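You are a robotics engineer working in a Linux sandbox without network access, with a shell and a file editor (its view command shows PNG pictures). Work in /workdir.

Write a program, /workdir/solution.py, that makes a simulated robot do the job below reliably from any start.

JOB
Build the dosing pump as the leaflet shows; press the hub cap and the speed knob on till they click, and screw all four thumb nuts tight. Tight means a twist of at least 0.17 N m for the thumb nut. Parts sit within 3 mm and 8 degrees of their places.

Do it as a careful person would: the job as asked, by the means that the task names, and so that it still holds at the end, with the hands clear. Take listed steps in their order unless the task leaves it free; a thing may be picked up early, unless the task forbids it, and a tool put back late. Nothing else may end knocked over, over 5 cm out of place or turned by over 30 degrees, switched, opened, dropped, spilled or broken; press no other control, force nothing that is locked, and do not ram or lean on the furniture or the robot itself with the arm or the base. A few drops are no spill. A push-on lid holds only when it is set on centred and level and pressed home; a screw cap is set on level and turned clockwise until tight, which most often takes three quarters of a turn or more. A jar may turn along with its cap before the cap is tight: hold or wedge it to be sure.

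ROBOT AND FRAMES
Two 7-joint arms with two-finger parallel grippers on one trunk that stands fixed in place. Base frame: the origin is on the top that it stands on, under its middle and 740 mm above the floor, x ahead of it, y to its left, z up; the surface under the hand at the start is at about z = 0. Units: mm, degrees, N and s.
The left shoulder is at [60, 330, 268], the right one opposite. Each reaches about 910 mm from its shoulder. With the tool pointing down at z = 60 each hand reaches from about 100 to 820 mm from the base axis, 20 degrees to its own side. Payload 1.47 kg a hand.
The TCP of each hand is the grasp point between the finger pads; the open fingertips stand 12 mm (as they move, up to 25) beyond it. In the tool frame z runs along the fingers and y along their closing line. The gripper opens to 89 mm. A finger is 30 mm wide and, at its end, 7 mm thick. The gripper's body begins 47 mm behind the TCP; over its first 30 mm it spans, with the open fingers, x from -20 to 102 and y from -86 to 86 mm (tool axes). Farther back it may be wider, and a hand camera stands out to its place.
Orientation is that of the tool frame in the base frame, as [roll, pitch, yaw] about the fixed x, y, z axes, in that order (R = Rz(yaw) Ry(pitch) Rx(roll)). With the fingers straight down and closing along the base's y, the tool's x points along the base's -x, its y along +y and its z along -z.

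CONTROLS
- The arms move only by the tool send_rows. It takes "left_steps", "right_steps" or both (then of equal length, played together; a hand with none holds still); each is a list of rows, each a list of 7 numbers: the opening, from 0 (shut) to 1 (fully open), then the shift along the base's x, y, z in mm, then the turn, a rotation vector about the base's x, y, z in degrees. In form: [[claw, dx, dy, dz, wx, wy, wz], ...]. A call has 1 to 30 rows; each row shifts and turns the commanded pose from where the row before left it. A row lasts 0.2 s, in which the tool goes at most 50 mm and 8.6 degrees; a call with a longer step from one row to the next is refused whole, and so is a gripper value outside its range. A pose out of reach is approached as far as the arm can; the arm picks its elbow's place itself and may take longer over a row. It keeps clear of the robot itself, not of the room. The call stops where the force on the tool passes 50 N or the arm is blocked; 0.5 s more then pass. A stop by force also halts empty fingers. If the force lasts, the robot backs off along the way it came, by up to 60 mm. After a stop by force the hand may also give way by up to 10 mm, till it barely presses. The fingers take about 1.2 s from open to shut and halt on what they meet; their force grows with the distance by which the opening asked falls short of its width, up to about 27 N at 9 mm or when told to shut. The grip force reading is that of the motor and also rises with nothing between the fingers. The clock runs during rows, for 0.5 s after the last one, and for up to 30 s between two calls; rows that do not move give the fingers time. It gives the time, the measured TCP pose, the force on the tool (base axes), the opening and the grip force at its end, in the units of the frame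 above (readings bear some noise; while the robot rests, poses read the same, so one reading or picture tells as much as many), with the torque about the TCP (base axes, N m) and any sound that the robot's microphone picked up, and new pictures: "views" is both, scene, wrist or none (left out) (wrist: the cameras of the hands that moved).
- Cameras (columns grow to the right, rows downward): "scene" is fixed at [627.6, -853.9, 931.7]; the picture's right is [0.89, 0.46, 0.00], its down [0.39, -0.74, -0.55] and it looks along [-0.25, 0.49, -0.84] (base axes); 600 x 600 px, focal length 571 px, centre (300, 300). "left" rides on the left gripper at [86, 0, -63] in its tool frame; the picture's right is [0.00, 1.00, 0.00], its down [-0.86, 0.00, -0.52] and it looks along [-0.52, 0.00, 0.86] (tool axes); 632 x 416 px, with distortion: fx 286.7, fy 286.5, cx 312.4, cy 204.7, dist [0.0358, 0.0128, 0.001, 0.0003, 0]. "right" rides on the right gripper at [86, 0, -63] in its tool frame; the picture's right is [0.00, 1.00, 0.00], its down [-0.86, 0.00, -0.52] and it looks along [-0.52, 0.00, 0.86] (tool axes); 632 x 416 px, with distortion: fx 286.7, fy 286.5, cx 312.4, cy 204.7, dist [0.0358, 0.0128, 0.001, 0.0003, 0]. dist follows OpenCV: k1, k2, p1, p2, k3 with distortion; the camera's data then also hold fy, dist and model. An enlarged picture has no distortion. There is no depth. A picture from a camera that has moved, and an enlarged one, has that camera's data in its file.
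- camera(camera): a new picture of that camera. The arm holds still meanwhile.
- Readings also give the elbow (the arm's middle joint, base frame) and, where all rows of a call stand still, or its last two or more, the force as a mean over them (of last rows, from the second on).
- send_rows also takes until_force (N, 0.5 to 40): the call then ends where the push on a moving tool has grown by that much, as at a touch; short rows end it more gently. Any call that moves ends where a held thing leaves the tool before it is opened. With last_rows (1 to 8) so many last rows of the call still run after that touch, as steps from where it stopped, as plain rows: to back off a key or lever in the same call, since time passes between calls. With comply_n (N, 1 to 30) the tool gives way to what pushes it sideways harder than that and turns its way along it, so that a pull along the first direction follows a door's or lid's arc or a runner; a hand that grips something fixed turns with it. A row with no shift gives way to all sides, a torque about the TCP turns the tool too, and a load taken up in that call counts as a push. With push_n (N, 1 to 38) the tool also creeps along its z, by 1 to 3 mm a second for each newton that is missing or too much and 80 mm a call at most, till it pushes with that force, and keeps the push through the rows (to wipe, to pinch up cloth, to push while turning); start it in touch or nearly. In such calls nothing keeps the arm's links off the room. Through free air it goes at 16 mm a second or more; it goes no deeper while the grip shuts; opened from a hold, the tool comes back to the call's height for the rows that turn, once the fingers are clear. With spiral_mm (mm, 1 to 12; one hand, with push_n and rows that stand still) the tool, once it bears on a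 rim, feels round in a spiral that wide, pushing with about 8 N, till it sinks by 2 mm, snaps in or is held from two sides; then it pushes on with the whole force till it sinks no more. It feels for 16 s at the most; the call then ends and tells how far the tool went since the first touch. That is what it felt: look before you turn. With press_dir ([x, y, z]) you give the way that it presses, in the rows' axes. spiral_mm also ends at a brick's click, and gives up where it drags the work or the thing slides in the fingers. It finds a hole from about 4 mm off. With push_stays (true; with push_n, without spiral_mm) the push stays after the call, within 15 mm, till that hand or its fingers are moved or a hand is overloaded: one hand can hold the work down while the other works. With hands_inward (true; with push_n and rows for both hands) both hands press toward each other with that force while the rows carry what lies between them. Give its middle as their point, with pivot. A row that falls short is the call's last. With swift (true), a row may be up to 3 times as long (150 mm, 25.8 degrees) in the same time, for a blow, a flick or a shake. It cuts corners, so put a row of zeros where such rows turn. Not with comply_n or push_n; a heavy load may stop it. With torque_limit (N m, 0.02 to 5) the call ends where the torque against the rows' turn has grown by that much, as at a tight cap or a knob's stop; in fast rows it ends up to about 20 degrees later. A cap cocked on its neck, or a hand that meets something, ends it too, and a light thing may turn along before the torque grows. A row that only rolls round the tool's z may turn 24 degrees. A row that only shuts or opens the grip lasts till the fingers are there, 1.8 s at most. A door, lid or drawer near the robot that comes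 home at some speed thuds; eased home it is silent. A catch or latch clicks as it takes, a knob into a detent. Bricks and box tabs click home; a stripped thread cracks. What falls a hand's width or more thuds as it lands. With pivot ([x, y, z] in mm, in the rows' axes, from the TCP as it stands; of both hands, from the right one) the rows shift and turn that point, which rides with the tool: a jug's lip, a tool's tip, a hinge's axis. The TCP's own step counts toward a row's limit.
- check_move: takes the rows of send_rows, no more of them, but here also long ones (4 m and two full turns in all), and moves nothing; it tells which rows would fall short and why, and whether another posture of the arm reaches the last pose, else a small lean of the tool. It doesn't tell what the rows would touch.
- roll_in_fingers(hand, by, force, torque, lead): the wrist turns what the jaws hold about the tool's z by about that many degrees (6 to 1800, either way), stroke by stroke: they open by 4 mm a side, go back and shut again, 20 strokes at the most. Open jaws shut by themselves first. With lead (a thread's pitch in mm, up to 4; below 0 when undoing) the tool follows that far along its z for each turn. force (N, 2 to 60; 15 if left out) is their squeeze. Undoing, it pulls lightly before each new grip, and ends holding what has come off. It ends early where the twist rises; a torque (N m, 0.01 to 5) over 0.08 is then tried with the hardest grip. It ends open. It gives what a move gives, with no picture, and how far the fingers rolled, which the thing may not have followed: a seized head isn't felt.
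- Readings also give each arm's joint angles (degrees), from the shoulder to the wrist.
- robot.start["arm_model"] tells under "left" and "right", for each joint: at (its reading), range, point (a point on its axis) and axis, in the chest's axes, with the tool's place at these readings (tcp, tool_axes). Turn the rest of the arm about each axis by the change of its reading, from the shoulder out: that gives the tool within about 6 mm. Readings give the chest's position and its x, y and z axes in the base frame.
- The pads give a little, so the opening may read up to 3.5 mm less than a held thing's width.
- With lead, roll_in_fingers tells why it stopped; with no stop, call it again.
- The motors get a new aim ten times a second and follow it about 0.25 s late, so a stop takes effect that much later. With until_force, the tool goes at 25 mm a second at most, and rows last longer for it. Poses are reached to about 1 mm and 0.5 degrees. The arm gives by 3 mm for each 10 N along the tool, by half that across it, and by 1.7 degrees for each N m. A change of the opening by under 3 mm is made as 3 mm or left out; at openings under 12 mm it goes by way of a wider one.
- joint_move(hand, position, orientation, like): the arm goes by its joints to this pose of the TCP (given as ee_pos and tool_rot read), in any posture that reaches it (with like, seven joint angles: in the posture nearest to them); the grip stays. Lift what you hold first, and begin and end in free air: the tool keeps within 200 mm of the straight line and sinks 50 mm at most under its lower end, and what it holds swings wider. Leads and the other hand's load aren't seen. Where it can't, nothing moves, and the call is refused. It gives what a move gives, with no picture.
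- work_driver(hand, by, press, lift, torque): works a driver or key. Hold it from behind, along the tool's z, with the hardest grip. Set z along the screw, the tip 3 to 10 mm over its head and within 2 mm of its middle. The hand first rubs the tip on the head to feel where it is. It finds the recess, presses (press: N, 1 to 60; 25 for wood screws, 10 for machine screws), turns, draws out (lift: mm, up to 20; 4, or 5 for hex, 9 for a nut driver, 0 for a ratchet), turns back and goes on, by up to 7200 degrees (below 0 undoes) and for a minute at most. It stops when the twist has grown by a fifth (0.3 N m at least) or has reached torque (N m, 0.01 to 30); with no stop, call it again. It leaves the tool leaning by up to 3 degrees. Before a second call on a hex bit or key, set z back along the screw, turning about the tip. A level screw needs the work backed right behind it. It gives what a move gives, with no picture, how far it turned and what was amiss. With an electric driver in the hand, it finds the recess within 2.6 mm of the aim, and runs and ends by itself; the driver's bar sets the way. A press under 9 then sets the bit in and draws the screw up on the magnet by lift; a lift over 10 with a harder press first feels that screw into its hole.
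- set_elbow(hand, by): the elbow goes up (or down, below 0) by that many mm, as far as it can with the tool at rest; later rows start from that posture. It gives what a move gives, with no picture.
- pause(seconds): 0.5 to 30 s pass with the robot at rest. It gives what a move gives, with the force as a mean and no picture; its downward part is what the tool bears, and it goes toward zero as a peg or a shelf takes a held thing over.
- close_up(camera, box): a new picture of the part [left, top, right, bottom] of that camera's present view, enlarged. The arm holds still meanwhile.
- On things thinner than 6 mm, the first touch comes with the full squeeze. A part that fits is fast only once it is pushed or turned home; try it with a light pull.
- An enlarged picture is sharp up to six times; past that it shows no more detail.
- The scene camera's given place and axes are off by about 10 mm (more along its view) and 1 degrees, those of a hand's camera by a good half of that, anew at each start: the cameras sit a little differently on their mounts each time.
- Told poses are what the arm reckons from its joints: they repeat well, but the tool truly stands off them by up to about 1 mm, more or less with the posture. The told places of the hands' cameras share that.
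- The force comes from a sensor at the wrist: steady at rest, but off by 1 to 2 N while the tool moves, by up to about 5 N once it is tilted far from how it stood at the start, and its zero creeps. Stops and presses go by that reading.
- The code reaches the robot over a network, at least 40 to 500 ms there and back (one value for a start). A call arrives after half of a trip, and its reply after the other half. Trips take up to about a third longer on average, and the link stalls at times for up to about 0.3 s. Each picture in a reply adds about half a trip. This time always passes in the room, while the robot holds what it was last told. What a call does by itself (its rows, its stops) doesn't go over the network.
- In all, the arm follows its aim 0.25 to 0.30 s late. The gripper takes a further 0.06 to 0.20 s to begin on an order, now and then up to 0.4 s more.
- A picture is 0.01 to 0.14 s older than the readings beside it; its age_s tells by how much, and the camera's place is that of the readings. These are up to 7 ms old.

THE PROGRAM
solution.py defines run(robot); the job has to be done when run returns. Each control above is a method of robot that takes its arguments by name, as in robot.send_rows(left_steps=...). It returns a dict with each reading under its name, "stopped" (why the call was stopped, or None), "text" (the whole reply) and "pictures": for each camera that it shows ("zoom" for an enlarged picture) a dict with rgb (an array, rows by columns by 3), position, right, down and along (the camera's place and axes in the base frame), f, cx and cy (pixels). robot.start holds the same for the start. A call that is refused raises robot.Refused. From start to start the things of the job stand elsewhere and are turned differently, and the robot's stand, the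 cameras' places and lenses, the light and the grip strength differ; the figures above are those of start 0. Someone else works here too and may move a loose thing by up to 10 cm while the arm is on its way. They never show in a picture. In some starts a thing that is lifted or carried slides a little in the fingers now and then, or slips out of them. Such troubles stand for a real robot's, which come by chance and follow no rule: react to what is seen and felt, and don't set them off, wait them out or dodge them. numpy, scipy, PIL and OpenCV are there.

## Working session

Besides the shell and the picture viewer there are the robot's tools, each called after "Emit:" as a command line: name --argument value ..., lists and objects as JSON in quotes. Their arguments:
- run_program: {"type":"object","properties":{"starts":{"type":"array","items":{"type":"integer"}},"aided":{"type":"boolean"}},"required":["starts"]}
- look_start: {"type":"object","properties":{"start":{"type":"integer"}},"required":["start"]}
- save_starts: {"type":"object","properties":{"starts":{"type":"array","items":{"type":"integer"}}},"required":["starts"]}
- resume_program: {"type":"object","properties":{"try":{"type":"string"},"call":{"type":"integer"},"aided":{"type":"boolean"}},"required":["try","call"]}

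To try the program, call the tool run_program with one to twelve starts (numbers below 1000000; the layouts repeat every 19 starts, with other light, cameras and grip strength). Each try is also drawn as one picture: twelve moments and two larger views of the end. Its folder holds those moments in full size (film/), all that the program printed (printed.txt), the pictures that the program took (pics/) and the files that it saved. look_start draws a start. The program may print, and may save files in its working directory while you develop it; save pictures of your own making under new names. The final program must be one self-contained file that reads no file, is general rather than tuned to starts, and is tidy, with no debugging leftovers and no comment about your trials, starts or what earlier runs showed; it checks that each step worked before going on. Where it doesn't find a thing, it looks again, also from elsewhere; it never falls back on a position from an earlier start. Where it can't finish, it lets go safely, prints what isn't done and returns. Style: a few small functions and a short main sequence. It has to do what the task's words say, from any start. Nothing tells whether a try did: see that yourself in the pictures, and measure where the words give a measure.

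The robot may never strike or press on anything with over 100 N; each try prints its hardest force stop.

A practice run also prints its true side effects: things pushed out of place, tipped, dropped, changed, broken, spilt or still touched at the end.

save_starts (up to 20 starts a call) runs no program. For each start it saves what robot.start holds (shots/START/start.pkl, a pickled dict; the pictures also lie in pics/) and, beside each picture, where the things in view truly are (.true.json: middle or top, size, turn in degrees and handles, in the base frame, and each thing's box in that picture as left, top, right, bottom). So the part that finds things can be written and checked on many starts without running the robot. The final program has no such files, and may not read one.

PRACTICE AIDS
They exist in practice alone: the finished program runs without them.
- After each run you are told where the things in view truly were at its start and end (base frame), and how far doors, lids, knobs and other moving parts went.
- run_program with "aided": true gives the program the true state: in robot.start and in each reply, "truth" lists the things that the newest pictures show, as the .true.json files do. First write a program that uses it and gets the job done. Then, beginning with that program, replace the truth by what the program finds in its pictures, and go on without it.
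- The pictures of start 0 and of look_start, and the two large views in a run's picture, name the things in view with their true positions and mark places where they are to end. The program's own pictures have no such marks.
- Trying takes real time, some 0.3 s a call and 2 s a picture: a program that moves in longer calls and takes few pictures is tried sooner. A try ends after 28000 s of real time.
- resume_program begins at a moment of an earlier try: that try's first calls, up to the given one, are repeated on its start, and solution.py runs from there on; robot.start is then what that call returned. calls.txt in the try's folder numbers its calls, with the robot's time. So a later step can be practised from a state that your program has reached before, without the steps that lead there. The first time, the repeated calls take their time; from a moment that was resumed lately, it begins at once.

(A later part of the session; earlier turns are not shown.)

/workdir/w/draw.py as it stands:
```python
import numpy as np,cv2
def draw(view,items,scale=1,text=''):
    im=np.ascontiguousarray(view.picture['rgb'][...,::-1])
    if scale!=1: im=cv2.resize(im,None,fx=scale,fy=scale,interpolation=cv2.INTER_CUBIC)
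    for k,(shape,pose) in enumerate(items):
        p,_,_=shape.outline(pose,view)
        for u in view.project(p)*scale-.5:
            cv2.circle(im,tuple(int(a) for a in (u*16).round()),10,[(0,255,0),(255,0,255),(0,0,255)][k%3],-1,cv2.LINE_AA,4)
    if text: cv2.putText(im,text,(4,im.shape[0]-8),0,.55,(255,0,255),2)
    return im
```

```bash
cd /workdir && cat src/g_bench.py src/h_find.py
```

```text
# ---------------------------------------------------------------- the bench: what stands where, and moving among it

class Bench:
    """The things on the table as far as they are known, and the hand that works among them."""

    def __init__(self, robot):
        self.hand = Hand(robot)
        self.room = [Thing(TRUNK, at()), Thing(ARM_FOOT, frame(BASE)), Thing(WALL, TABLE)]
        self.boards, self.loose = [], []
        self.pump = {}  # the motor, under None, and the part of each finished step
        self.held, self.hold = None, None  # the thing in the fingers and its pose in the tool's frame
        self.last_seen = None  # where the thing last handled should be
        self.views, self.balance, self.level = [], np.ones(3), 0

    def lacks(self, kind):
        return sum(thing.kind is kind for thing in self.loose + list(self.pump.values())) < kind.count

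    def seat(self, step):
        return self.pump[step.on].pose @ step.seat

    def shift_pump(self, pose):
        change = pose @ inv(self.pump[None].pose)
        for thing in self.pump.values():
            thing.pose = change @ thing.pose

    def screens(self, *without):
        things = self.room + self.boards + self.loose + list(self.pump.values())
        return [(thing.shape, thing.pose) for thing in things if thing not in without]

    def obstacles(self, *without):
        return np.vstack([apply(pose, skin) for shape, pose in self.screens(*without) for skin in shape.skins])

    def ground(self, point):
        """The level of the table, the board or the motor's deck under a point."""
        for thing, top in [(self.pump[None], DECK)] + [(board, BOARD) for board in self.boards]:
            local = apply(inv(thing.pose), point)[:2]
            if (local > thing.shape.corners.min(0)[:2]).all() and (local < thing.shape.corners.max(0)[:2]).all():
                return self.level + top
        return self.level

    def look(self, shape, pose, margin, *without):
        """An enlarged view of a shape that is expected at this pose."""
        screens = self.screens(*without)
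        if self.held and self.held not in without:
            screens.append((self.held.shape, self.hand.pose @ self.hold))
        return self.hand.look(apply(pose, shape.middle), shape.radius + margin, screens)

    def route(self, goal):
        """The lowest path to the goal that is free and in reach, or None."""
        start, points, boxes = self.hand.aim, self.obstacles(), hand_boxes(self.hand.width)
        if self.held:
            corners = apply(self.hold, self.held.shape.corners)
            boxes.append((corners[:, 0].min(), corners[:, 0].max(), 0, abs(corners[:, 1]).max(), corners[:, 2].max()))
        least = min(12, *(clearance(points, pose, boxes, 15) - 1 for pose in (start, goal)))
        lowest = max(start[2, 3], goal[2, 3], 70 + max(part[-1] for part in boxes))
        paths = (swing(start, goal, height, ramp) for height in np.arange(lowest, max(lowest, 380) + 1, 35) for ramp in (.25, 0))
        free = (path for path in paths if all(clearance(points, pose, boxes, 15) > least for pose in path))
        return next((path for path in itertools.islice(free, 3) if self.hand.reaches(path)), None)

    def travel(self, goals):
        """Goes to the first of the goals to which there is a way."""
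        path = next(filter(None, map(self.route, goals)), None)
        if not path:
            raise OutOfReach('there is no free way')
        self.hand.follow(path[::-2][::-1])

    def face(self, point, distance, roll=180, tilt=0):
        """Brings the camera to bear on a point, with a roll and a tilt as near to these as are free."""
        outward, points, boxes = heading(point - BASE), self.obstacles(), hand_boxes(self.hand.width)
        options = [(abs(r - roll) / 60 + abs(t - tilt) / 20 + extra / 40,
                    backed(tool_pose(point, outward + r, t), distance + extra))
                   for r in range(30, 331, 30) for t in (-20, 0, 20, 40) for extra in (0, 60, 120)]
        poses = (pose for _, pose in sorted(options, key=lambda option: option[0] + strain(option[1])))
        self.travel(itertools.islice((pose for pose in poses if clearance(points, pose, boxes, 20) > 15), 12))


# ---------------------------------------------------------------- taking stock

OVERVIEW = [(-22, 640, 380, 180, 25), (-5, 640, 380, 180, 25), (-20, 430, 430, 180, 25), (10, 400, 430, 180, 20),
            (45, 380, 400, 180, 20), (70, 400, 380, 180, 20), (80, 250, 380, 165, 10)]
SLIDE = [2, 2, 0, 0, 0, 3]  # leeway of a thing that rests on a known level


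def overview(bench, veer=0):
    """Pictures of the whole table; the camera's places are given by their bearing, radius and height."""
    hand, bench.views = bench.hand, []
    for bearing, radius, z, roll, tilt in OVERVIEW:
        pose = tool_pose(BASE + polar(radius, bearing, z), bearing + roll + veer, tilt)
        with suppress(OutOfReach):
            bench.travel([pose @ frame(-hand.camera[:3, 3])])
            bench.views.append(hand.look())


def white_balance(views):
    grid = level_grid(OVERVIEW_MIDDLE, OVERVIEW_HALF, 20)
    grey = np.median(np.vstack([view.sample(grid, 2)[on_table(grid) & view.inside(grid)] for view in views]), axis=0)
    return grey.mean() / grey


def calibrate(bench):
    """Finds how the camera sits on the hand, and where the motor stands, from several sides of the motor."""
    hand, motor, views = bench.hand, bench.pump[None], []
    for roll, tilt in ((90, 0), (120, 40), (180, -20), (240, 20), (300, 0)):
        bench.face(apply(motor.pose, LANDMARKS.middle), 170, roll, tilt)
        views.append(bench.look(LANDMARKS, motor.pose, 25, motor))
    marks = LANDMARKS.points[::len(LANDMARKS.points) // 30]
    for reach, leeway in ((25, [3, 3, 5, 1, 1, 1.5]), (3, [1, 1, 2, .5, .5, .5])):
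        fits = [locate(LANDMARKS, [motor.pose], view, reach, leeway) for view in views]
        seen = [unit(apply(inv(view.pose) @ fit.pose, marks)) for view, fit in zip(views, fits)]

        def misfit(guess):
            mount, points = frame(guess[:3], guess[3:6]), apply(at(*guess[6:]), marks)
            errors = [(unit(apply(inv(told_pose(view.picture) @ mount), points)) - rays) * 250 * fit.share
                      for view, rays, fit in zip(views, seen, fits)]
            return np.r_[np.ravel(errors), guess[:6] * (.1, .1, .1, 1, 1, 1), guess[8] * .3]

        guess = least_squares(misfit, [0] * 6 + [*motor.pose[:3, 3], heading(motor.pose[:, 0])], loss='soft_l1', f_scale=.3).x
        hand.mount, motor.pose, bench.level = frame(guess[:3], guess[3:6]), at(*guess[6:]), guess[8]
        views, bench.views = ([view.remounted(hand.mount) for view in group] for group in (views, bench.views))
    if np.median([fit.share for fit in fits]) < .4:
        raise Trouble('the motor was not recognised')


def survey(bench, veer):
    """Finds the leaflet, the motor and the two boards on which parts are laid out."""
    bench.room, bench.boards, bench.loose, bench.pump = bench.room[:3], [], [], {}
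    overview(bench, veer)
    bench.balance = white_balance(bench.views)
    bench.room.append(Thing(LEAFLET, find_leaflet(bench.views)))
    bench.pump[None] = Thing(MOTOR, find_large(MOTOR, DECK, 0, bench.views, bench.screens()))
    calibrate(bench)
    find(bench, TRACK_HOUSING)
    for board in (TRAY, MAT):
        bench.boards.append(Thing(board, find_large(board, BOARD, bench.level, bench.views, bench.screens(), 180)))


def spots(bench, kind):
    """Places where the latest wide pictures suggest that a thing of this kind has its foot."""
    views, level = bench.views, bench.level
    if kind.face:
        for foot in (kind.stand, 0, BOARD):
            known = bench.screens(*bench.boards)
            yield find_large(kind.shape, kind.face, level + foot, views, known, 360 // len(kind.turns))[:3, 3]
        return
    tray = bench.boards[0].pose
    for pose in sorted((tray, tray @ at(yaw=180)), key=lambda pose: -pose[:, 1] @ TABLE[:, 1]):
        places = [apply(pose, (x, y, kind.stand)) for x, y in kind.tray_places]
        yield from (place for place in places if any(view.inside(place) for view in views))
    if kind.paint != ():
        for spot in painted_spots(views, bench.screens(*bench.boards), level + 12, kind.paint, bench.balance):
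            yield np.append(spot[:2], bench.ground(spot))
    for spot in outlined_spots(views, bench.screens(*bench.boards), level + 10):
        yield np.append(spot[:2], bench.ground(spot))


def has_paint(bench, view, kind, pose):
    """Whether the view shows the kind's colour where it would be at this pose."""
    if kind.face or kind.paint is None:
        return True
    body = view.uncovered([(kind.shape, pose)], 0) < view.uncovered([], 0)
    colours = (view.picture['rgb'][body] * bench.balance)[None]
    return painted(colours, kind.paint).mean() > .4 if kind.paint else painted(colours, (-181, 181)).mean() < .3


def recognise(bench, view, kind, spot):
    """The best fit of this kind near the spot, in any way in which it can rest or lean there."""
    shape, levels = kind.shape, {spot[2]}
    if spot[2] == bench.ground(spot):
        levels = {bench.ground(spot + polar(15, angle)) for angle in range(0, 360, 90)}
    fits = []
    for level in levels:
        guesses = [shape.rested(attitude, np.append(spot[:2], level)) for attitude in kind.attitudes()]
        fits.append(locate(shape, guesses, view, 22, SLIDE))
        if fits[-1].share < .5 and not kind.face:
            leaning = [shape.rested(nudged(pose, turn=polar(22, angle)), np.append(apply(pose, shape.middle)[:2], level))
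                       for pose in search(shape, guesses, view, 22)[:6] for angle in range(0, 360, 45)]
            fits.append(locate(shape, leaning, view, 12, [2, 2, 2, 8, 8, 8]))
    return max(fits, key=lambda fit: fit.merit)


def examine(bench, kind, spot):
    """Takes a close look at a spot; notes and gives the thing there if it is of this kind or of a like one."""
    middle = spot + kind.shape.middle[2] * Z
    bench.face(middle, 100 + kind.shape.radius)
    view = bench.hand.look(middle, kind.shape.radius + 22, bench.screens(*bench.boards))
    rivals = [other for other in KINDS if other is kind or kind.paint and other.paint == kind.paint]
    fit, kind = max(((recognise(bench, view, rival, spot), rival) for rival in rivals), key=lambda pair: pair[0].merit)
    if fit.share < .45 or not has_paint(bench, view, kind, fit.pose):
        return None
    if kind.two_way and lean(fit.pose) > 90:
        fit.pose = fit.pose @ frame(2 * kind.shape.middle * Z, 180 * X)
    bench.loose.append(Thing(kind.shape, fit.pose, kind))
    return bench.loose[-1]


def leads(bench, kind, near):
    """Spots worth a close look: around a place if one is given, then on the whole table from new sides."""
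    if near is not None:
        yield np.append(near[:2], bench.ground(near))
        bench.views = []
        for roll in (150, 210):
            with suppress(OutOfReach):
                bench.face(np.append(near[:2], bench.ground(near)), 240, roll, 20)
                bench.views.append(bench.hand.look())
    for veer in (15, -15, None):
        if bench.views:
            yield from spots(bench, kind)
        if veer:
            overview(bench, veer)


def find(bench, kind, near=None):
    """Finds one more loose thing of a kind."""
    for spot in leads(bench, kind, near):
        if all(norm((thing.middle - spot)[:2]) > 20 for thing in bench.loose):
            with suppress(OutOfReach):
                thing = examine(bench, kind, spot)
                if thing and thing.kind is kind:
                    return
    raise Lost(f'the {kind.name} was not found')


def take_stock(bench):
    bench.hand.lift(max(380 - bench.hand.pose[2, 3], 0))
    for veer in (0, 15, -15):
        try:
            survey(bench, veer)
            break
        except Trouble as trouble:
            print(f'Looking again, since {trouble}.')
    else:
        raise Trouble('the table could not be made out')
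    for kind in KINDS:
        while bench.lacks(kind):
            find(bench, kind)
```

```bash
cd /workdir && cat src/i_handle.py src/j_build.py
```

```text
# ---------------------------------------------------------------- picking up and putting down

APPROACH = 60
STATIONS = [apply(TABLE, (along, back, 0)) for along in range(600, 841, 40) for back in range(-160, 161, 40)]


def trouble_of(obstacles, pose, width):
    """How awkward and how tight a pose of the hand is."""
    gap = clearance(obstacles, pose, hand_boxes(width))
    return strain(pose) + (6 / (gap + .5) if gap > .5 else np.inf)


def first_in_reach(hand, plans):
    """Of (cost, tool poses, plan) entries, the cheapest plan whose poses the arm can take, or None."""
    known = {}
    for cost, poses, plan in sorted(plans, key=lambda entry: entry[0]):
        for pose in poses:
            key = pose.tobytes()
            if key not in known and cost < 40 and len(known) < 16:
                known[key] = hand.reaches(swing(hand.pose, backed(pose, APPROACH), 200) + [pose])
            if not known.get(key):
                break
        else:
            return plan
    return None


def direct_plan(bench, thing, seat):
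    """How to take an upright thing straight to its seat: a grip, and its turns at both ends. Or None."""
    obstacles, plans = bench.obstacles(thing), []
    for grip in thing.kind.grips if lean(thing.pose) < 8 else ():
        ends = []
        for place in (thing.pose, raised(seat, 1.5)):
            poses = [(place @ at(yaw=turn) @ grip.pose, turn) for turn in thing.kind.turns]
            costs = [(trouble_of(obstacles, pose, grip.width), pose, turn) for pose, turn in poses]
            ends.append(sorted(costs, key=lambda entry: entry[0])[:5])
        for (pick_cost, pick, spin), (put_cost, put, turn) in itertools.product(*ends):
            plans.append((grip.cost + pick_cost + put_cost, (pick, put), (grip, spin, turn)))
    return first_in_reach(bench.hand, plans)


def closing_yaws(thing):
    """The yaws of the tool at which the fingers meet two opposite sides of a thing."""
    if thing.kind.turns is ROUND or thing.kind.turns is THIRDS:
        return ROUND if abs(thing.pose[2, 2]) > .95 else heading(thing.pose[:, 2]) + np.arange(0, 360, 90)
    return heading(min(thing.pose[:3, :3].T, key=lambda axis: abs(axis[2]))) + np.arange(0, 360, 90)


def loose_grips(thing, yaw, tilt, tipping):
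    """Grips at this yaw and tilt whose fingertips stay off the table, also once the hand has tipped further."""
    corners = apply(at(yaw=-yaw) @ thing.pose, thing.shape.corners)
    middle, width = ball(corners)[0], np.ptp(corners[:, 1])
    for sideways in range(-12, 13, 3) if width < 70 else ():
        tips, room = tool_pose(middle, 0, tilt) @ at(x=sideways), []
        for turned, margin in ((frame(), min(1.5, np.ptp(corners[:, 2]) / 8)), (frame(turn=tipping * Y), 0)):
            lowest = apply(turned @ tips, [(-15, 0, 0), (15, 0, 0)])[:, 2].min()
            room.append((lowest - apply(turned, corners)[:, 2].min() - margin) / -(turned @ tips)[2, 2])
        for depth in np.arange(min(*room, 7), -3.5, -3):
            pose = at(yaw=yaw) @ tips @ at(z=depth - finger_reach(width))
            yield Grip(inv(thing.pose) @ pose, width, abs(sideways) * .08 - depth * .3 + abs(tilt) * .01)


def righting_plan(bench, thing):
    """How to move a thing to a free place and, if it can be, turn it toward upright: a grip and a tipping."""
    obstacles, plans = bench.obstacles(thing), []
    obstacles = obstacles[norm((obstacles - thing.middle)[:, :2], axis=1) < 400]
    for yaw in closing_yaws(thing):
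        across, aside, up = at(yaw=-yaw)[:3, :3] @ thing.pose[:3, 2]
        needed = -np.degrees(np.arctan2(across, up))
        tippings = [(0, 0 if lean(thing.pose) < 8 else 12)]
        if lean(thing.pose) > 150:
            tippings += [(-90, 0), (90, 3)]
        elif lean(thing.pose) > 8 and abs(aside) < .3:
            tippings.append((np.clip(needed, -90, 90), 0 if needed > 0 else 3))
        for (tipping, cost), tilt in itertools.product(tippings, (-22, -12, 0, 12, 25, 38, 68)):
            for grip in loose_grips(thing, yaw, tilt, tipping) if -23 < tilt + tipping < 69 else ():
                pick = thing.pose @ grip.pose
                if strain(pick) < 20:
                    plans.append((cost + grip.cost + trouble_of(obstacles, pick, grip.width), (yaw, tilt), pick, (grip, tipping)))
    best = {key: (cost, [pick], plan) for cost, key, pick, plan in sorted(plans, key=lambda entry: -entry[0])}
    return first_in_reach(bench.hand, best.values())


def take(bench, thing, grip):
    """Looks at a loose thing once more, grips it and lifts it."""
    hand = bench.hand
    hand.grip(grip.width + 2 * GAP)
    bench.travel([backed(thing.pose @ grip.pose, APPROACH)])
    bench.loose.remove(thing)
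    bench.last_seen = thing.middle
    fit = locate(thing.shape, [thing.pose], bench.look(thing.shape, thing.pose, 10), 6, SLIDE)
    if fit.share < .45:
        raise Trouble(f'the {thing.kind.name} is not where it was')
    hand.follow([backed(fit.pose @ grip.pose, 30)])
    if hand.feel(fit.pose @ grip.pose, 5, 6) > 2.5:
        raise Trouble(f'something is in the way of the {thing.kind.name}')
    hand.grip(0)
    if not -5 < hand.width - grip.width < 3:
        raise Trouble(f'the {thing.kind.name} was not gripped')
    bench.held, bench.hold = thing, inv(hand.pose) @ fit.pose
    bench.hold[1, 3] = inv(grip.pose)[1, 3]
    hand.lift(APPROACH)


def see_hold(bench):
    """Measures how the held thing sits in the fingers, where it may have slid or swung; tells if it was seen."""
    hand, thing = bench.hand, bench.held
    view = bench.look(thing.shape, hand.pose @ bench.hold, 12, thing)
    leeway = np.diag([1.5, .7, .7, 1, 2, 2]) @ np.kron(np.eye(2), hand.pose[:3, :3].T)
    fit = refine(thing.shape, hand.pose @ bench.hold, [view], leeway)
    if fit.share < .6:
        pads = at(z=finger_reach(hand.width) - 6)
        slips = itertools.product(range(-6, 7, 3), range(-3, 10, 3), range(-16, 17, 8))
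        guesses = [hand.pose @ pads @ frame((x, 0, z), swung * Y) @ inv(pads) @ bench.hold for x, z, swung in slips]
        slipped = max((refine(thing.shape, guess, [view], leeway) for guess in guesses), key=lambda fit: fit.merit)
        fit = slipped if slipped.share > fit.share + .08 else fit
    if fit.share > .4:
        bench.hold = inv(hand.pose) @ fit.pose
    return fit.share > .4


def let_go(bench):
    """Opens the fingers a little and lifts them clear."""
    hand = bench.hand
    bench.last_seen = apply(hand.pose @ bench.hold, bench.held.shape.middle)
    bench.held = None
    hand.grip(hand.width + 2 * GAP)
    hand.lift(APPROACH)


def put_down(bench, attitude):
    """Sets the held thing on a free part of the table, with the tool tilted as in this attitude."""
    hand, shape, obstacles = bench.hand, bench.held.shape, bench.obstacles()
    plans = []
    for place in sorted(STATIONS, key=lambda place: -min(norm((obstacles - place)[:, :2], axis=1).min(), 90))[:12]:
        room = min(norm((obstacles - place)[:, :2], axis=1).min(), 90)
        for roll in range(120, 241, 30):
            yaw = heading(place - BASE) + roll + 90 - heading(attitude[:, 1])
            pose = shape.rested(at(yaw=yaw) @ attitude @ bench.hold, place + bench.level * Z) @ inv(bench.hold)
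            cost = trouble_of(obstacles, raised(pose, 2), hand.width) + abs(norm(place - BASE) - 480) / 60 - room / 10
            plans.append((cost, [pose], pose))
    pose = first_in_reach(hand, plans)
    if pose is None:
        raise OutOfReach('there is no free place')
    bench.travel([raised(pose, APPROACH)])
    see_hold(bench)
    pose = raised(pose, bench.level - shape.foot(pose @ bench.hold))
    hand.follow([raised(pose, 14)], 25)
    hand.sink(pose[2, 3] - 3, 1.5, 3)
    let_go(bench)


def rearrange(bench, things):
    """Moves one of these tipped or hemmed-in things to a free place, and nearer to upright if it can."""
    for thing in things:
        plan = righting_plan(bench, thing)
        if plan:
            grip, tipping = plan
            take(bench, thing, grip)
            return put_down(bench, thing.pose @ grip.pose @ frame(turn=tipping * Y))
    raise OutOfReach(f'the {things[0].kind.name} cannot be gripped where it lies')


def fetch(bench, kind, seat):
    """Gets a part into the fingers in a grip that suits its seat; gives its turn on the seat."""
    for _ in range(6):
        while bench.lacks(kind):
            find(bench, kind, bench.last_seen)
        things = [thing for thing in bench.loose if thing.kind is kind]
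        for thing in things:
            plan = direct_plan(bench, thing, seat)
            if plan:
                grip, spin, turn = plan
                thing.pose = thing.pose @ at(yaw=spin)
                take(bench, thing, grip)
                return turn
        rearrange(bench, things)
    raise Trouble(f'the {kind.name} could not be stood upright')


def free_hand(bench):
    """Sets down what the fingers still hold, or else lifts them clear."""
    hand = bench.hand
    hand.stay(2)
    if bench.held and hand.width < 3:
        bench.held, bench.last_seen = None, hand.pose[:3, 3]
    if not bench.held and hand.claw == 0:
        hand.grip(hand.width + 2 * GAP)
    if hand.pose[2, 3] < 220:
        hand.lift(min(APPROACH + 25, 230 - hand.pose[2, 3]))
    if bench.held:
        upright = inv(bench.hold)
        put_down(bench, upright if lean(upright) > 155 else hand.pose)
    hand.unwind()


# ---------------------------------------------------------------- building the pump

@dataclass(eq=False)
class Step:
    kind: Kind
    guide: Shape  # what the part goes onto or into
    seat: np.ndarray  # where the part ends
    entry: float  # how far above its seat it meets the guide
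    on: 'Step' = None  # the step whose part carries the guide and the seat; None for the motor
    fasten: object = None
    proud: float = 0  # how far above its seat it rests until it is fastened


def follow_pump(bench):
    """Checks from above where the pump stands."""
    motor = bench.pump[None]
    fit = locate(LANDMARKS, [motor.pose], bench.look(LANDMARKS, motor.pose, 10, motor), 5, [2, 2, .7, 0, 0, 1])
    if fit.share < .35:
        raise Trouble('the pump is not where it was')
    bench.shift_pump(fit.pose)


def aim(bench, step, turn):
    """Holds the part over its seat and measures both; gives the tool's pose for the seated part."""
    base, seat = bench.pump[step.on], bench.seat(step) @ at(yaw=turn)
    bench.travel([raised(seat, max(step.entry + 45, STUD_TOP + 10 - seat[2, 3])) @ inv(bench.hold)])
    follow_pump(bench)
    guide = refine(step.guide, base.pose, [bench.look(step.guide, base.pose, 8, base)], [1, 1, .2, 0, 0, 1])
    seen = see_hold(bench)
    goal = guide.pose @ step.seat @ at(yaw=turn) @ inv(bench.hold)
    if not seen or clearance(bench.obstacles(), raised(goal, 2.5), hand_boxes(bench.hand.width)) < -1:
        raise Trouble(f'the {step.kind.name} has shifted in the fingers')
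    return goal


def insert(bench, step, turn):
    """Lowers the held part along its guide, feeling for the way in if it lands on a rim."""
    hand = bench.hand
    for _ in range(3):
        goal = aim(bench, step, turn)
        entry, bottom = goal[2, 3] + step.entry, goal[2, 3] + step.proud
        hand.follow([raised(goal, step.entry + 4)], 15)
        if hand.sink(entry - 4, 1, 8) < 1.5:
            hand.sink(bottom - 3, 2, 6)
        if hand.pose[2, 3] > bottom + 2.5:
            hand.stay(3, push_n=10, spiral_mm=3)
            hand.sink(bottom - 3, 2, 4)
        if hand.width < 3:
            raise Trouble(f'the {step.kind.name} has slipped out')
        if hand.pose[2, 3] < bottom + 2.5:
            return
        hand.lift(entry + 20 - hand.pose[2, 3])
    raise Trouble(f'the {step.kind.name} does not go in')


def check_seat(bench, step, seat):
    """Looks whether the part sits at this pose, from other sides if need be, and notes it."""
    shape = step.kind.shape
    for roll in (120, 240, None):
        fit = refine(shape, seat, [bench.look(shape, seat, 10, bench.pump.get(step))], [.7, .7, 1.5, 1, 1, 2], 2.5)
        if fit.share > .45 and norm((fit.pose - seat)[:3, 3]) < 2.8 and norm(turn_between(seat, fit.pose)) < 7:
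            bench.pump[step] = Thing(shape, fit.pose, step.kind)
            return
        if roll:
            with suppress(OutOfReach):
                bench.face(apply(seat, shape.middle), 60 + shape.radius, roll)
    raise Trouble(f'the {step.kind.name} is not in its place')


def place(bench, step):
    turn = fetch(bench, step.kind, raised(bench.seat(step), step.proud))
    bench.hand.heard = ''
    insert(bench, step, turn)
    let_go(bench)
    check_seat(bench, step, bench.seat(step) @ at(z=step.proud, yaw=turn))


def hover(bench, thing, height, width):
    """Brings the fingers over a mounted part; gives the pose with their tips this high above its foot."""
    hand, obstacles = bench.hand, bench.obstacles(thing)
    poses = [tool_pose(thing.pose[:3, 3] + (height + finger_reach(width)) * Z, yaw) for yaw in ROUND]
    pose = first_in_reach(hand, [(trouble_of(obstacles, pose, width), [pose], pose) for pose in poses])
    if pose is None:
        raise OutOfReach(f'the {thing.kind.name} is out of reach')
    hand.grip(width and width + 2 * GAP)
    bench.travel([raised(pose, 30)])
    follow_pump(bench)
    return nudged(pose, (thing.pose - pose)[:3, 3] * (1, 1, 0))


def press(bench, step):
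    """Presses a part home with the shut fingertips, harder each time, until it clicks."""
    hand, thing = bench.hand, bench.pump[step]
    top = hover(bench, thing, thing.shape.corners[:, 2].max(), 0)
    hand.follow([raised(top, 4)], 15)
    for force in (14, 21, 28, 35):
        hand.sink(top[2, 3] - 20, 1, force)
        if 'snap' in hand.heard or 'click' in hand.heard:
            hand.lift(APPROACH)
            return
    raise Trouble(f'the {step.kind.name} does not click')


def screw(bench, step):
    """Runs a thumb nut down its stud until the wrist feels it tight."""
    hand, nut = bench.hand, bench.pump[step]
    turns = (nut.pose - bench.seat(step))[2, 3] / PITCH + 3
    if hand.feel(hover(bench, nut, 6, 25), 5, 6) > 2.5:
        raise Trouble('something is in the way of the thumb nut')
    tight = hand.roll(turns, TIGHT)
    hand.lift(APPROACH)
    nut.pose = nudged(nut.pose, (bench.seat(step) - nut.pose)[2, 3] * Z)
    check_seat(bench, step, nut.pose)
    hand.unwind()
    if not tight:
        raise Trouble('the thumb nut does not come tight')


def persist(task, bench, step):
    """Does a task; after a mishap it frees the hand and starts the task over."""
    for attempt in range(6):
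        try:
            if attempt:
                free_hand(bench)
            return task(bench, step)
        except Trouble as trouble:
            if attempt == 5 or isinstance(trouble, Lost):
                raise
            print(f'Trying again, since {trouble}.')


def leaflet_steps():
    drive = Step(DRIVE_DISC, SHAFT, at(z=DECK + 4), 46)
    pins = [Step(ROLLER_PIN, DRIVE, at(x, y, 3), 6, drive) for x, y in PIN_PLACES]
    housing = Step(TRACK_HOUSING, LANDMARKS, at(z=DECK), 76)
    return [Step(THRUST_WASHER, SHAFT, at(z=DECK), 50), drive, *pins,
            *(Step(YELLOW_ROLLER, PIN, at(z=6), 30, pin) for pin in pins),
            Step(KEEPER_DISC, SHAFT, at(z=95), 17),
            Step(HUB_CAP, SHAFT, at(z=103), 9, fasten=press, proud=1),
            housing,
            Step(INLET, HOUSING, at(-SLOT_X, -57, 26), 30, housing),
            Step(OUTLET, HOUSING, at(SLOT_X, -57, 26), 30, housing),
            Step(PUMP_COVER, LANDMARKS, at(z=118), 20),
            *(Step(THUMB_NUT, Shape([stud(*STUDS[i])]), at(*STUDS[i], 123), 15, fasten=screw, proud=6.3) for i in (0, 2, 1, 3)),
            Step(SPEED_KNOB, DIAL, at(DIAL_X, 0, 63), 13, fasten=press, proud=1)]


STEPS = leaflet_steps()


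def mount(bench, step):
    persist(place, bench, step)
    if step.fasten:
        persist(step.fasten, bench, step)


def run(robot):
    bench, remaining = Bench(robot), list(STEPS)
    try:
        park_left_arm(robot)
        take_stock(bench)
        while remaining:
            mount(bench, remaining[0])
            remaining.pop(0)
        print('The pump is built.')
    except (Trouble, robot.Refused) as trouble:
        print(f'Stopped, since {trouble}. Not done:', ', '.join(step.kind.name for step in remaining))
        with suppress(Trouble, robot.Refused):
            free_hand(bench)
    bench.hand.unwind()
```

```bash
cd /workdir && ls w runs && cat w/full.py w/mk.py w/lg.sh w/build.py && cat solution.py && nproc && free -g
```

```text
runs:
002_start1
003_start0
004_start11
004_start4
005_start0
005_start1
005_start10
005_start12
005_start13
005_start2
005_start3
005_start5
005_start6
005_start7
005_start8
005_start9
006_start14
006_start15
006_start16
006_start17
006_start18
007_start11
007_start12
007_start18
008_start14
009_start12
010_start12
011_start0
011_start11
011_start12
011_start18
012_start0
013_start0
014_start0
015_start0
016_start0
017_start0
018_start0
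019_start0
020_start0
021_start0
022_start0
023_start20
023_start29
023_start30
023_start31

w:
__pycache__
build.py
cal0.py
cal11.pkl
cal12.pkl
cal18.pkl
dev.py
draw.py
fit9.py
full.py
geo.py
large0.pkl
large1.pkl
large10.pkl
large11.pkl
large12.pkl
large13.pkl
large14.pkl
large15.pkl
large16.pkl
large17.pkl
large18.pkl
large2.pkl
large3.pkl
large4.pkl
large5.pkl
large6.pkl
large7.pkl
large8.pkl
large9.pkl
layouts.pkl
leaf.py
leaf0.png
leaf1.png
leaf2.png
leaf2.py
lg.sh
lib.py
list.py
m1.png
m2.png
m3.png
meas.py
meas2.py
merge.py
mk.py
mont.py
nuts.py
pump.py
sc0.png
sc12.png
sc18.png
sc6.png
show9.py
sub.py
surv.py
t_gap.py
t_grip.py
t_lean.py
t_paint.py
t_spot.py
t_surv.py
tune.py
tune2.py
import sys
quick='quick' in sys.argv
open('/workdir/solution.py','w').write(f'''import sys; sys.path.insert(0,'/workdir/w')
from dev import *
def run(robot):
    robot=setup(robot)
    if {quick}:
        for st in P.STEPS:
            if st.fasten is P.screw: st.fasten=None
    m=P.mount; t=P.take_stock
    def mount(b,st):
        i=P.STEPS.index(st); log('=== STEP',i,st.kind.name); m(b,st); checkpoint(b,i+1)
    def stock(b): t(b); checkpoint(b,'stock')
    P.mount=mount; P.take_stock=stock
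    guarded(lambda:P.run(robot))
''')
import sys
src,first,last=sys.argv[1:4]
open('/workdir/solution.py','w').write(f'''import sys; sys.path.insert(0,'/workdir/w')
from dev import *
def run(robot):
    robot=setup(robot)
    def main():
        b,S.calls,S.n=load('/workdir/runs/{src}/cp_{first if first!="0" else "stock"}.pkl'); b.hand.aim=getattr(b.hand,'aim',b.hand.pose); b.hand.read(robot.start)
        for i,st in list(enumerate(P.STEPS))[{first}:{last}]:
            log('=== STEP',i,st.kind.name); P.mount(b,st); checkpoint(b,i+1)
    guarded(main)
''')
import subprocess; print(subprocess.run(f'grep "CHECKPOINT {first if first!="0" else "stock"} " /workdir/runs/{src}/log.txt',shell=True,capture_output=True,text=True).stdout)
#!/bin/bash
# usage: lg.sh run from-pattern to-pattern
awk "/$2/{f=1} f{print} f&&/$3/{if(n++>=${4:-0})exit}" runs/$1/log.txt | sed "s/np.float64//g; s/{'hand': 'right', 'position'.*}//; s/send_rows //; s/'until_force'/uf/; s/ T \[[^]]*\]//; s/no clear posture.*//; s/ \+[0-9]*r\]/]/" | cut -c1-${W:-190}
import glob
open('/workdir/w/pump.py','w').write(''.join(open(f).read() for f in sorted(glob.glob('/workdir/src/*.py'))))
import sys; sys.path.insert(0,'/workdir/w')
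from dev import *
def run(robot):
    robot=setup(robot)
    if True:
        for st in P.STEPS:
            if st.fasten is P.screw: st.fasten=None
    m=P.mount; t=P.take_stock
    def mount(b,st):
        i=P.STEPS.index(st); log('=== STEP',i,st.kind.name); m(b,st); checkpoint(b,i+1)
    def stock(b): t(b); checkpoint(b,'stock')
    P.mount=mount; P.take_stock=stock
    guarded(lambda:P.run(robot))
2
               total        used        free      shared  buff/cache   available
Mem:               3           0           3           0           0           3
Swap:              0           0           0
```

```bash
cd /workdir && cat w/dev.py; cat w/sub.py; ls runs/023_start20 | head -80; tail -60 runs/023_start20/log.txt | cut -c1-260
```

```text
"""Development wrapper: logs, annotated pictures, checkpoints."""
import sys,os,time,pickle,traceback,importlib
sys.path.insert(0,'/workdir/w')
import numpy as np,cv2
import pump as P
from draw import draw
np.set_printoptions(suppress=True,precision=2,linewidth=220)
NAMES={id(v):k for k,v in vars(P).items() if isinstance(v,(P.Shape,P.Kind))}
GLOB={k:v for k,v in vars(P).items() if isinstance(v,(P.Shape,P.Kind))}
for i,st in enumerate(getattr(P,'STEPS',[])):
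    GLOB[f'step{i}']=st; NAMES[id(st)]=f'step{i}'
    if id(st.guide) not in NAMES: GLOB[f'guide{i}']=st.guide; NAMES[id(st.guide)]=f'guide{i}'
for w in range(0,91): GLOB[f'fingers{w}']=None
class S: limit=2500; shorts=0; maxshort=150; calls=0; t0=time.time(); robot=None; n=0; depth=0; truth=None; simt=0; fing={}
def log(*a): print(f'[{S.calls:4d} {S.simt:5.0f}s {time.time()-S.t0:4.0f}r]',*a,file=S.out,flush=True)
def ps(p):
    return f'({p[0,3]:.1f},{p[1,3]:.1f},{p[2,3]:.1f} y{P.heading(p[:,0]):.1f} l{P.lean(p):.1f})'
def ts(p):
    r,h,roll=P.wrist(p); tilt=np.degrees(np.arctan2(p[2,0],-p[2,2]))
    return f'({p[0,3]:.1f},{p[1,3]:.1f},{p[2,3]:.1f} roll{roll:.0f} tilt{tilt:.1f} wr{r:.0f})'
class Spy:
    def __init__(s,r): s._r=r; s.start=r.start; s.Refused=r.Refused
    def __getattr__(s,n):
        f=getattr(s._r,n)
        def g(**k):
            S.calls+=1
            if S.calls>S.limit or S.shorts>S.maxshort: raise KeyboardInterrupt('budget')
            try: r=f(**k)
            except Exception as e: log('REFUSED',n,e); raise
            S.simt=r.get('time',S.simt)
            pass
            if r.get('truth'): S.truth=r['truth']
            S.joints=r.get('right_joint angles',getattr(S,'joints',0))
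            opts={a:b for a,b in k.items() if not a.endswith('_steps')}
            if n=='check_move':
                if 'short' in r['text']: S.shorts+=1; log('  check:',r['text'][r['text'].find('(row'):][:170].replace('\n',' '))
            elif n not in('camera','close_up'):
                known=('time','left_','right_','chest')
                extra=' | '.join(l for l in r['text'].split('\n') if l.strip() and not l.strip().startswith(known) and 'joints allow' not in l)
                rows=k.get('right_steps',[])
                if opts or r['stopped'] or extra not in getattr(S,'plain',()) or S.verbose:
                    extra=extra.replace('(right hand): the force on the tool changed by as much as was asked; the commanded pose now lies on the row\'s line, as far along as the tool got','TOUCH')
                    log(f'  {n} n={len(rows)}',opts,np.array(r['right_ee_pos']),'w',r['right_width'],'F',np.array(r['right_ft_force']),'T',np.array(r['right_wrist_torque']),*(['J',np.array(r['right_joint angles']).round()] if S.verbose or n!='send_rows' else []),extra[:700])
                if not opts and not r['stopped'] and not hasattr(S,'plain'): S.plain=(extra,'')
            return r
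        return g
def wrap(owner,name,after=None,before=None):
    f=getattr(owner,name,None)
    if f is None: return
    def g(*a,**k):
        if before: before(*a,**k)
        S.depth+=name in('refine','locate')
        try: r=f(*a,**k)
        finally: S.depth-=name in('refine','locate')
        if after: after(r,*a,**k)
        return r
    setattr(owner,name,g)
def save_fit(shape,start,fit,view):
    S.n+=1; nm=NAMES.get(id(shape),'?')
    d=P.apply(fit.pose,shape.middle)-P.apply(start,shape.middle)
    log(f'  fit#{S.n} {nm} {ps(fit.pose)} d={d} t={P.turn_between(start,fit.pose)} share={fit.share:.2f} len={fit.length:.0f}')
    if S.pics:
        cv2.imwrite(f'fit{S.n:03d}.jpg',draw(view,[(shape,fit.pose)],1,f'{S.n} {nm} {fit.share:.2f}'))
def on_refine(fit,shape,pose,views,*a,**k):
    if S.depth==0 and len(views)==1: save_fit(shape,pose,fit,views[0])
def on_locate(fit,shape,guesses,view,*a,**k):
    if S.depth==0: save_fit(shape,guesses[0],fit,view)
class Pk(pickle.Pickler):
    def persistent_id(s,o):
        if isinstance(o,Spy): return 'robot'
        if id(o) in NAMES: return NAMES[id(o)]
        if id(o) in S.fing: return S.fing[id(o)]
class Un(pickle.Unpickler):
    def persistent_load(s,i): return S.robot if i=='robot' else P.fingers(int(i[7:])) if i.startswith('fingers') else GLOB[i]
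def dump(o,f):
    P.View.__getstate__=lambda v:{**v.__dict__,'blurred':{}}
    Pk(open(f,'wb')).dump(o)
def load(f): return Un(open(f,'rb')).load()
def checkpoint(bench,name):
    views=bench.views
    if name!='stock': bench.views=[]
    dump((bench,S.calls,S.n),f'cp_{name}.pkl'); bench.views=views; log('CHECKPOINT',name,'call',S.calls)
def setup(robot,verbose=False,pics=True,keep=True):
    S.out=open('log.txt','w'); S.real=sys.stdout; sys.stdout=S.out; S.robot=Spy(robot); S.verbose=verbose; S.pics=pics; S.t0=time.time()
    wrap(P,'refine',on_refine); wrap(P,'locate',on_locate)
    wrap(P,'fingers',lambda r,w:S.fing.__setitem__(id(r),f'fingers{w}'))
    def on_look(v,*a,**k):
        if keep: dump((v,a[0].pose,a[0].width),f'view{S.calls:04d}.pkl')
    wrap(P.Hand,'look',on_look)
    wrap(P.Bench,'travel',lambda r,b,g:log('  travel ->',ts(b.hand.pose),np.round(S.joints)))
    wrap(P,'examine',lambda r,b,k,s:log('examine',k.name,s,'->',r and (r.kind.name,r.middle,ps(r.pose))))
    wrap(P,'calibrate',lambda r,b:log('calibrated',b.hand.mount[:3,3],P.turn_between(np.eye(4),b.hand.mount),'motor',ps(b.pump[None].pose),'centre',P.apply(b.pump[None].pose,(30,0,69))))
    wrap(P,'find_large',lambda r,sh,*a,**k:log('large',NAMES[id(sh)],ps(r)))
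    wrap(P,'direct_plan',lambda r,b,t,s:log('direct',t.kind.name,ps(t.pose),r and ('pick',ts(t.pose@P.at(yaw=r[1])@r[0].pose),'turn',r[2])))
    wrap(P,'righting_plan',lambda r,b,t:log('righting',t.kind.name,ps(t.pose),r and ('pick',ts(t.pose@r[0].pose),'w',round(r[0].width,1),'tipping',round(r[1]),'cost',round(r[0].cost,1))))
    wrap(P,'take',lambda r,b,t,g:log('taken w',b.hand.width,'hold',b.hold[:3,3],'nominal',P.inv(g.pose)[:3,3]))
    wrap(P,'see_hold',lambda r,b:log('hold',b.hold[:3,3],'axis',b.hold[:3,2]*57.3,'w',b.hand.width))
    wrap(P,'aim',lambda r,b,s,t:(log('aim',ts(r)),setattr(S,'goal',r)))
    wrap(P.Hand,'feel',lambda r,h,g,*a,**k:log('  feel left',round(r,1),'off goal',(h.pose-getattr(S,'goal',g))[:3,3] if P.norm((h.pose-getattr(S,'goal',g))[:2,3])<10 else (h.pose-g)[:3,3],P.turn_between(g,h.pose)))
    wrap(P,'find_leaflet',lambda r,*a:log('leaflet',ps(r)))
    return S.robot
def guarded(f):
    try: f()
    except BaseException: traceback.print_exc(file=S.out); log('CRASH'); print('CRASH',traceback.format_exc()[-400:],file=S.real)
    log('END'); sys.stdout=S.real; print(''.join(l for l in open('log.txt') if l.startswith(('Trying','Stopped','The pump','Looking')))[-900:])
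def sub(f,a,b):
    f='/workdir/'+f; s=open(f).read(); assert s.count(a)>=1,(f,a); open(f,'w').write(s.replace(a,b,1))
def between(f,a,b,new):
    f='/workdir/'+f; s=open(f).read(); i=s.index(a); j=s.index(b,i+1) if b else len(s); open(f,'w').write(s[:i]+new+s[j:])
calls.txt
cp_1.pkl
cp_2.pkl
cp_3.pkl
cp_4.pkl
cp_5.pkl
cp_6.pkl
cp_7.pkl
cp_8.pkl
cp_9.pkl
cp_stock.pkl
film
film.png
fit001.jpg
fit002.jpg
fit003.jpg
fit004.jpg
fit005.jpg
fit006.jpg
fit007.jpg
fit008.jpg
fit009.jpg
fit010.jpg
fit011.jpg
fit012.jpg
fit013.jpg
fit014.jpg
fit015.jpg
fit016.jpg
fit017.jpg
fit018.jpg
fit019.jpg
fit020.jpg
fit021.jpg
fit022.jpg
fit023.jpg
fit024.jpg
fit025.jpg
fit026.jpg
fit027.jpg
fit028.jpg
fit029.jpg
fit030.jpg
fit031.jpg
fit032.jpg
fit033.jpg
fit034.jpg
fit035.jpg
fit036.jpg
fit037.jpg
fit038.jpg
fit039.jpg
fit040.jpg
fit041.jpg
fit042.jpg
fit043.jpg
fit044.jpg
fit045.jpg
fit046.jpg
fit047.jpg
fit048.jpg
fit049.jpg
fit050.jpg
fit051.jpg
fit052.jpg
fit053.jpg
fit054.jpg
fit055.jpg
fit056.jpg
fit057.jpg
fit058.jpg
fit059.jpg
fit060.jpg
fit061.jpg
fit062.jpg
fit063.jpg
fit064.jpg
fit065.jpg
fit066.jpg
fit067.jpg
[ 420   474s  465r]   check: (row 2: the arm would meet the robot's body; short by 8.0 mm and 5.0 degrees; another posture of the arm reaches the last pose)
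[ 421   474s  465r]   check: (row 3: the arm would meet the robot's body; short by 25.0 mm and 15.0 degrees; another posture of the arm reaches the last pose)
[ 422   474s  466r]   check: (row 2: joint 4 at its end (1 is at the shoulder); short by 4.0 mm and 3.0 degrees; another posture of the arm reaches the last pose)
[ 423   474s  466r]   check: (row 3: joint 4 at its end (1 is at the shoulder); short by 12.0 mm and 7.0 degrees; another posture of the arm reaches the last pose)
[ 424   474s  467r]   check: (row 3: joint 1, 4 at its end (1 is at the shoulder); short by 24.0 mm and 13.0 degrees; another posture of the arm reaches the last pose)
[ 425   474s  467r]   check: (row 3: joint 1, 4 at its end (1 is at the shoulder); short by 32.0 mm and 19.0 degrees; another posture of the arm reaches the last pose)
[ 426   474s  468r]   check: (row 3: joint 1, 4 at its end (1 is at the shoulder); short by 11.0 mm and 6.0 degrees; another posture of the arm reaches the last pose)
Trying again, since there is no free place.
[ 428   476s  469r]   check: (row 2: the arm would meet the robot's body; short by 18.0 mm and 12.0 degrees; another posture of the arm reaches the last pose)
[ 429   476s  470r]   check: (row 2: the arm would meet the robot's body; short by 8.0 mm and 5.0 degrees; another posture of the arm reaches the last pose)
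[ 430   476s  470r]   check: (row 2: joint 4 at its end (1 is at the shoulder); short by 14.0 mm and 9.0 degrees; another posture of the arm reaches the last pose)
[ 431   476s  471r]   check: (row 2: joint 4 at its end (1 is at the shoulder); short by 4.0 mm and 3.0 degrees; another posture of the arm reaches the last pose)
[ 432   476s  471r]   check: (row 3: joint 4 at its end (1 is at the shoulder); short by 13.0 mm and 7.0 degrees; another posture of the arm reaches the last pose)
[ 433   476s  472r]   check: (row 3: joint 1, 4 at its end (1 is at the shoulder); short by 11.0 mm and 6.0 degrees; another posture of the arm reaches the last pose)
[ 434   476s  472r]   check: (row 2: joint 1, 4 at its end (1 is at the shoulder); short by 12.0 mm and 7.0 degrees; another posture of the arm reaches the last pose)
[ 435   476s  473r]   check: (row 3: joint 1, 4 at its end (1 is at the shoulder); short by 32.0 mm and 19.0 degrees; another posture of the arm reaches the last pose)
[ 436   476s  473r]   check: (row 2: the arm would meet the robot's body; short by 20.0 mm and 13.0 degrees; another posture of the arm reaches the last pose)
[ 437   476s  474r]   check: (row 2: the arm would meet the robot's body; short by 8.0 mm and 5.0 degrees; another posture of the arm reaches the last pose)
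[ 438   476s  474r]   check: (row 3: the arm would meet the robot's body; short by 25.0 mm and 15.0 degrees; another posture of the arm reaches the last pose)
[ 439   476s  475r]   check: (row 2: joint 4 at its end (1 is at the shoulder); short by 4.0 mm and 3.0 degrees; another posture of the arm reaches the last pose)
[ 440   476s  475r]   check: (row 3: joint 4 at its end (1 is at the shoulder); short by 12.0 mm and 7.0 degrees; another posture of the arm reaches the last pose)
[ 441   476s  476r]   check: (row 3: joint 1, 4 at its end (1 is at the shoulder); short by 24.0 mm and 13.0 degrees; another posture of the arm reaches the last pose)
[ 442   476s  476r]   check: (row 3: joint 1, 4 at its end (1 is at the shoulder); short by 32.0 mm and 19.0 degrees; another posture of the arm reaches the last pose)
[ 443   476s  477r]   check: (row 3: joint 1, 4 at its end (1 is at the shoulder); short by 11.0 mm and 6.0 degrees; another posture of the arm reaches the last pose)
Trying again, since there is no free place.
[ 445   478s  478r]   check: (row 2: the arm would meet the robot's body; short by 17.0 mm and 11.0 degrees; another posture of the arm reaches the last pose)
[ 446   478s  479r]   check: (row 2: the arm would meet the robot's body; short by 8.0 mm and 5.0 degrees; another posture of the arm reaches the last pose)
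[ 447   478s  480r]   check: (row 2: joint 4 at its end (1 is at the shoulder); short by 14.0 mm and 9.0 degrees; another posture of the arm reaches the last pose)
[ 448   478s  480r]   check: (row 2: joint 4 at its end (1 is at the shoulder); short by 4.0 mm and 3.0 degrees; another posture of the arm reaches the last pose)
[ 449   478s  481r]   check: (row 3: joint 4 at its end (1 is at the shoulder); short by 13.0 mm and 7.0 degrees; another posture of the arm reaches the last pose)
[ 450   478s  481r]   check: (row 3: joint 1, 4 at its end (1 is at the shoulder); short by 11.0 mm and 6.0 degrees; another posture of the arm reaches the last pose)
[ 451   478s  481r]   check: (row 2: joint 1, 4 at its end (1 is at the shoulder); short by 12.0 mm and 7.0 degrees; another posture of the arm reaches the last pose)
[ 452   478s  483r]   check: (row 3: joint 1, 4 at its end (1 is at the shoulder); short by 32.0 mm and 19.0 degrees; another posture of the arm reaches the last pose)
[ 453   478s  484r]   check: (row 2: the arm would meet the robot's body; short by 20.0 mm and 13.0 degrees; another posture of the arm reaches the last pose)
[ 454   478s  485r]   check: (row 2: the arm would meet the robot's body; short by 8.0 mm and 5.0 degrees; another posture of the arm reaches the last pose)
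[ 455   478s  485r]   check: (row 3: the arm would meet the robot's body; short by 25.0 mm and 15.0 degrees; another posture of the arm reaches the last pose)
[ 456   478s  486r]   check: (row 2: joint 4 at its end (1 is at the shoulder); short by 4.0 mm and 3.0 degrees; another posture of the arm reaches the last pose)
[ 457   478s  486r]   check: (row 3: joint 4 at its end (1 is at the shoulder); short by 12.0 mm and 7.0 degrees; another posture of the arm reaches the last pose)
[ 458   478s  487r]   check: (row 3: joint 1, 4 at its end (1 is at the shoulder); short by 24.0 mm and 13.0 degrees; another posture of the arm reaches the last pose)
[ 459   478s  487r]   check: (row 3: joint 1, 4 at its end (1 is at the shoulder); short by 32.0 mm and 19.0 degrees; another posture of the arm reaches the last pose)
[ 460   478s  487r]   check: (row 3: joint 1, 4 at its end (1 is at the shoulder); short by 11.0 mm and 6.0 degrees; another posture of the arm reaches the last pose)
Stopped, since there is no free place. Not done: hub cap, track housing, inlet fitting, outlet fitting, cover, thumb nut, thumb nut, thumb nut, thumb nut, speed knob
[ 462   481s  489r]   check: (row 2: the arm would meet the robot's body; short by 17.0 mm and 11.0 degrees; another posture of the arm reaches the last pose)
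[ 463   481s  490r]   check: (row 2: the arm would meet the robot's body; short by 8.0 mm and 5.0 degrees; another posture of the arm reaches the last pose)
[ 464   481s  490r]   check: (row 2: joint 4 at its end (1 is at the shoulder); short by 14.0 mm and 9.0 degrees; another posture of the arm reaches the last pose)
[ 465   481s  491r]   check: (row 2: joint 4 at its end (1 is at the shoulder); short by 4.0 mm and 3.0 degrees; another posture of the arm reaches the last pose)
[ 466   481s  491r]   check: (row 3: joint 4 at its end (1 is at the shoulder); short by 13.0 mm and 7.0 degrees; another posture of the arm reaches the last pose)
[ 467   481s  491r]   check: (row 3: joint 1, 4 at its end (1 is at the shoulder); short by 11.0 mm and 6.0 degrees; another posture of the arm reaches the last pose)
[ 468   481s  492r]   check: (row 2: joint 1, 4 at its end (1 is at the shoulder); short by 12.0 mm and 7.0 degrees; another posture of the arm reaches the last pose)
[ 469   481s  492r]   check: (row 3: joint 1, 4 at its end (1 is at the shoulder); short by 32.0 mm and 19.0 degrees; another posture of the arm reaches the last pose)
[ 470   481s  493r]   check: (row 2: the arm would meet the robot's body; short by 20.0 mm and 13.0 degrees; another posture of the arm reaches the last pose)
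[ 471   481s  494r]   check: (row 2: the arm would meet the robot's body; short by 8.0 mm and 5.0 degrees; another posture of the arm reaches the last pose)
[ 472   481s  494r]   check: (row 3: the arm would meet the robot's body; short by 24.0 mm and 15.0 degrees; another posture of the arm reaches the last pose)
[ 473   481s  495r]   check: (row 2: joint 4 at its end (1 is at the shoulder); short by 4.0 mm and 3.0 degrees; another posture of the arm reaches the last pose)
[ 474   481s  495r]   check: (row 3: joint 4 at its end (1 is at the shoulder); short by 12.0 mm and 7.0 degrees; another posture of the arm reaches the last pose)
[ 475   481s  496r]   check: (row 3: joint 1, 4 at its end (1 is at the shoulder); short by 24.0 mm and 13.0 degrees; another posture of the arm reaches the last pose)
[ 476   481s  496r]   check: (row 3: joint 1, 4 at its end (1 is at the shoulder); short by 32.0 mm and 19.0 degrees; another posture of the arm reaches the last pose)
[ 477   481s  497r]   check: (row 3: joint 1, 4 at its end (1 is at the shoulder); short by 11.0 mm and 6.0 degrees; another posture of the arm reaches the last pose)
[ 479   487s  501r]   joint_move n=0 {'hand': 'right', 'position': [65.38454869080775, 49.96184892090986, 340.0], 'orientation': [180.0, 0.0, 89.18809936948207], 'like': [89.18809936948209, -15, 0, 110, 0, 95, 0]} [ 65.4  50.2 340. ] w 21.3 F [0.4 0.1 0.7] T [
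[ 479   487s  501r] END
```

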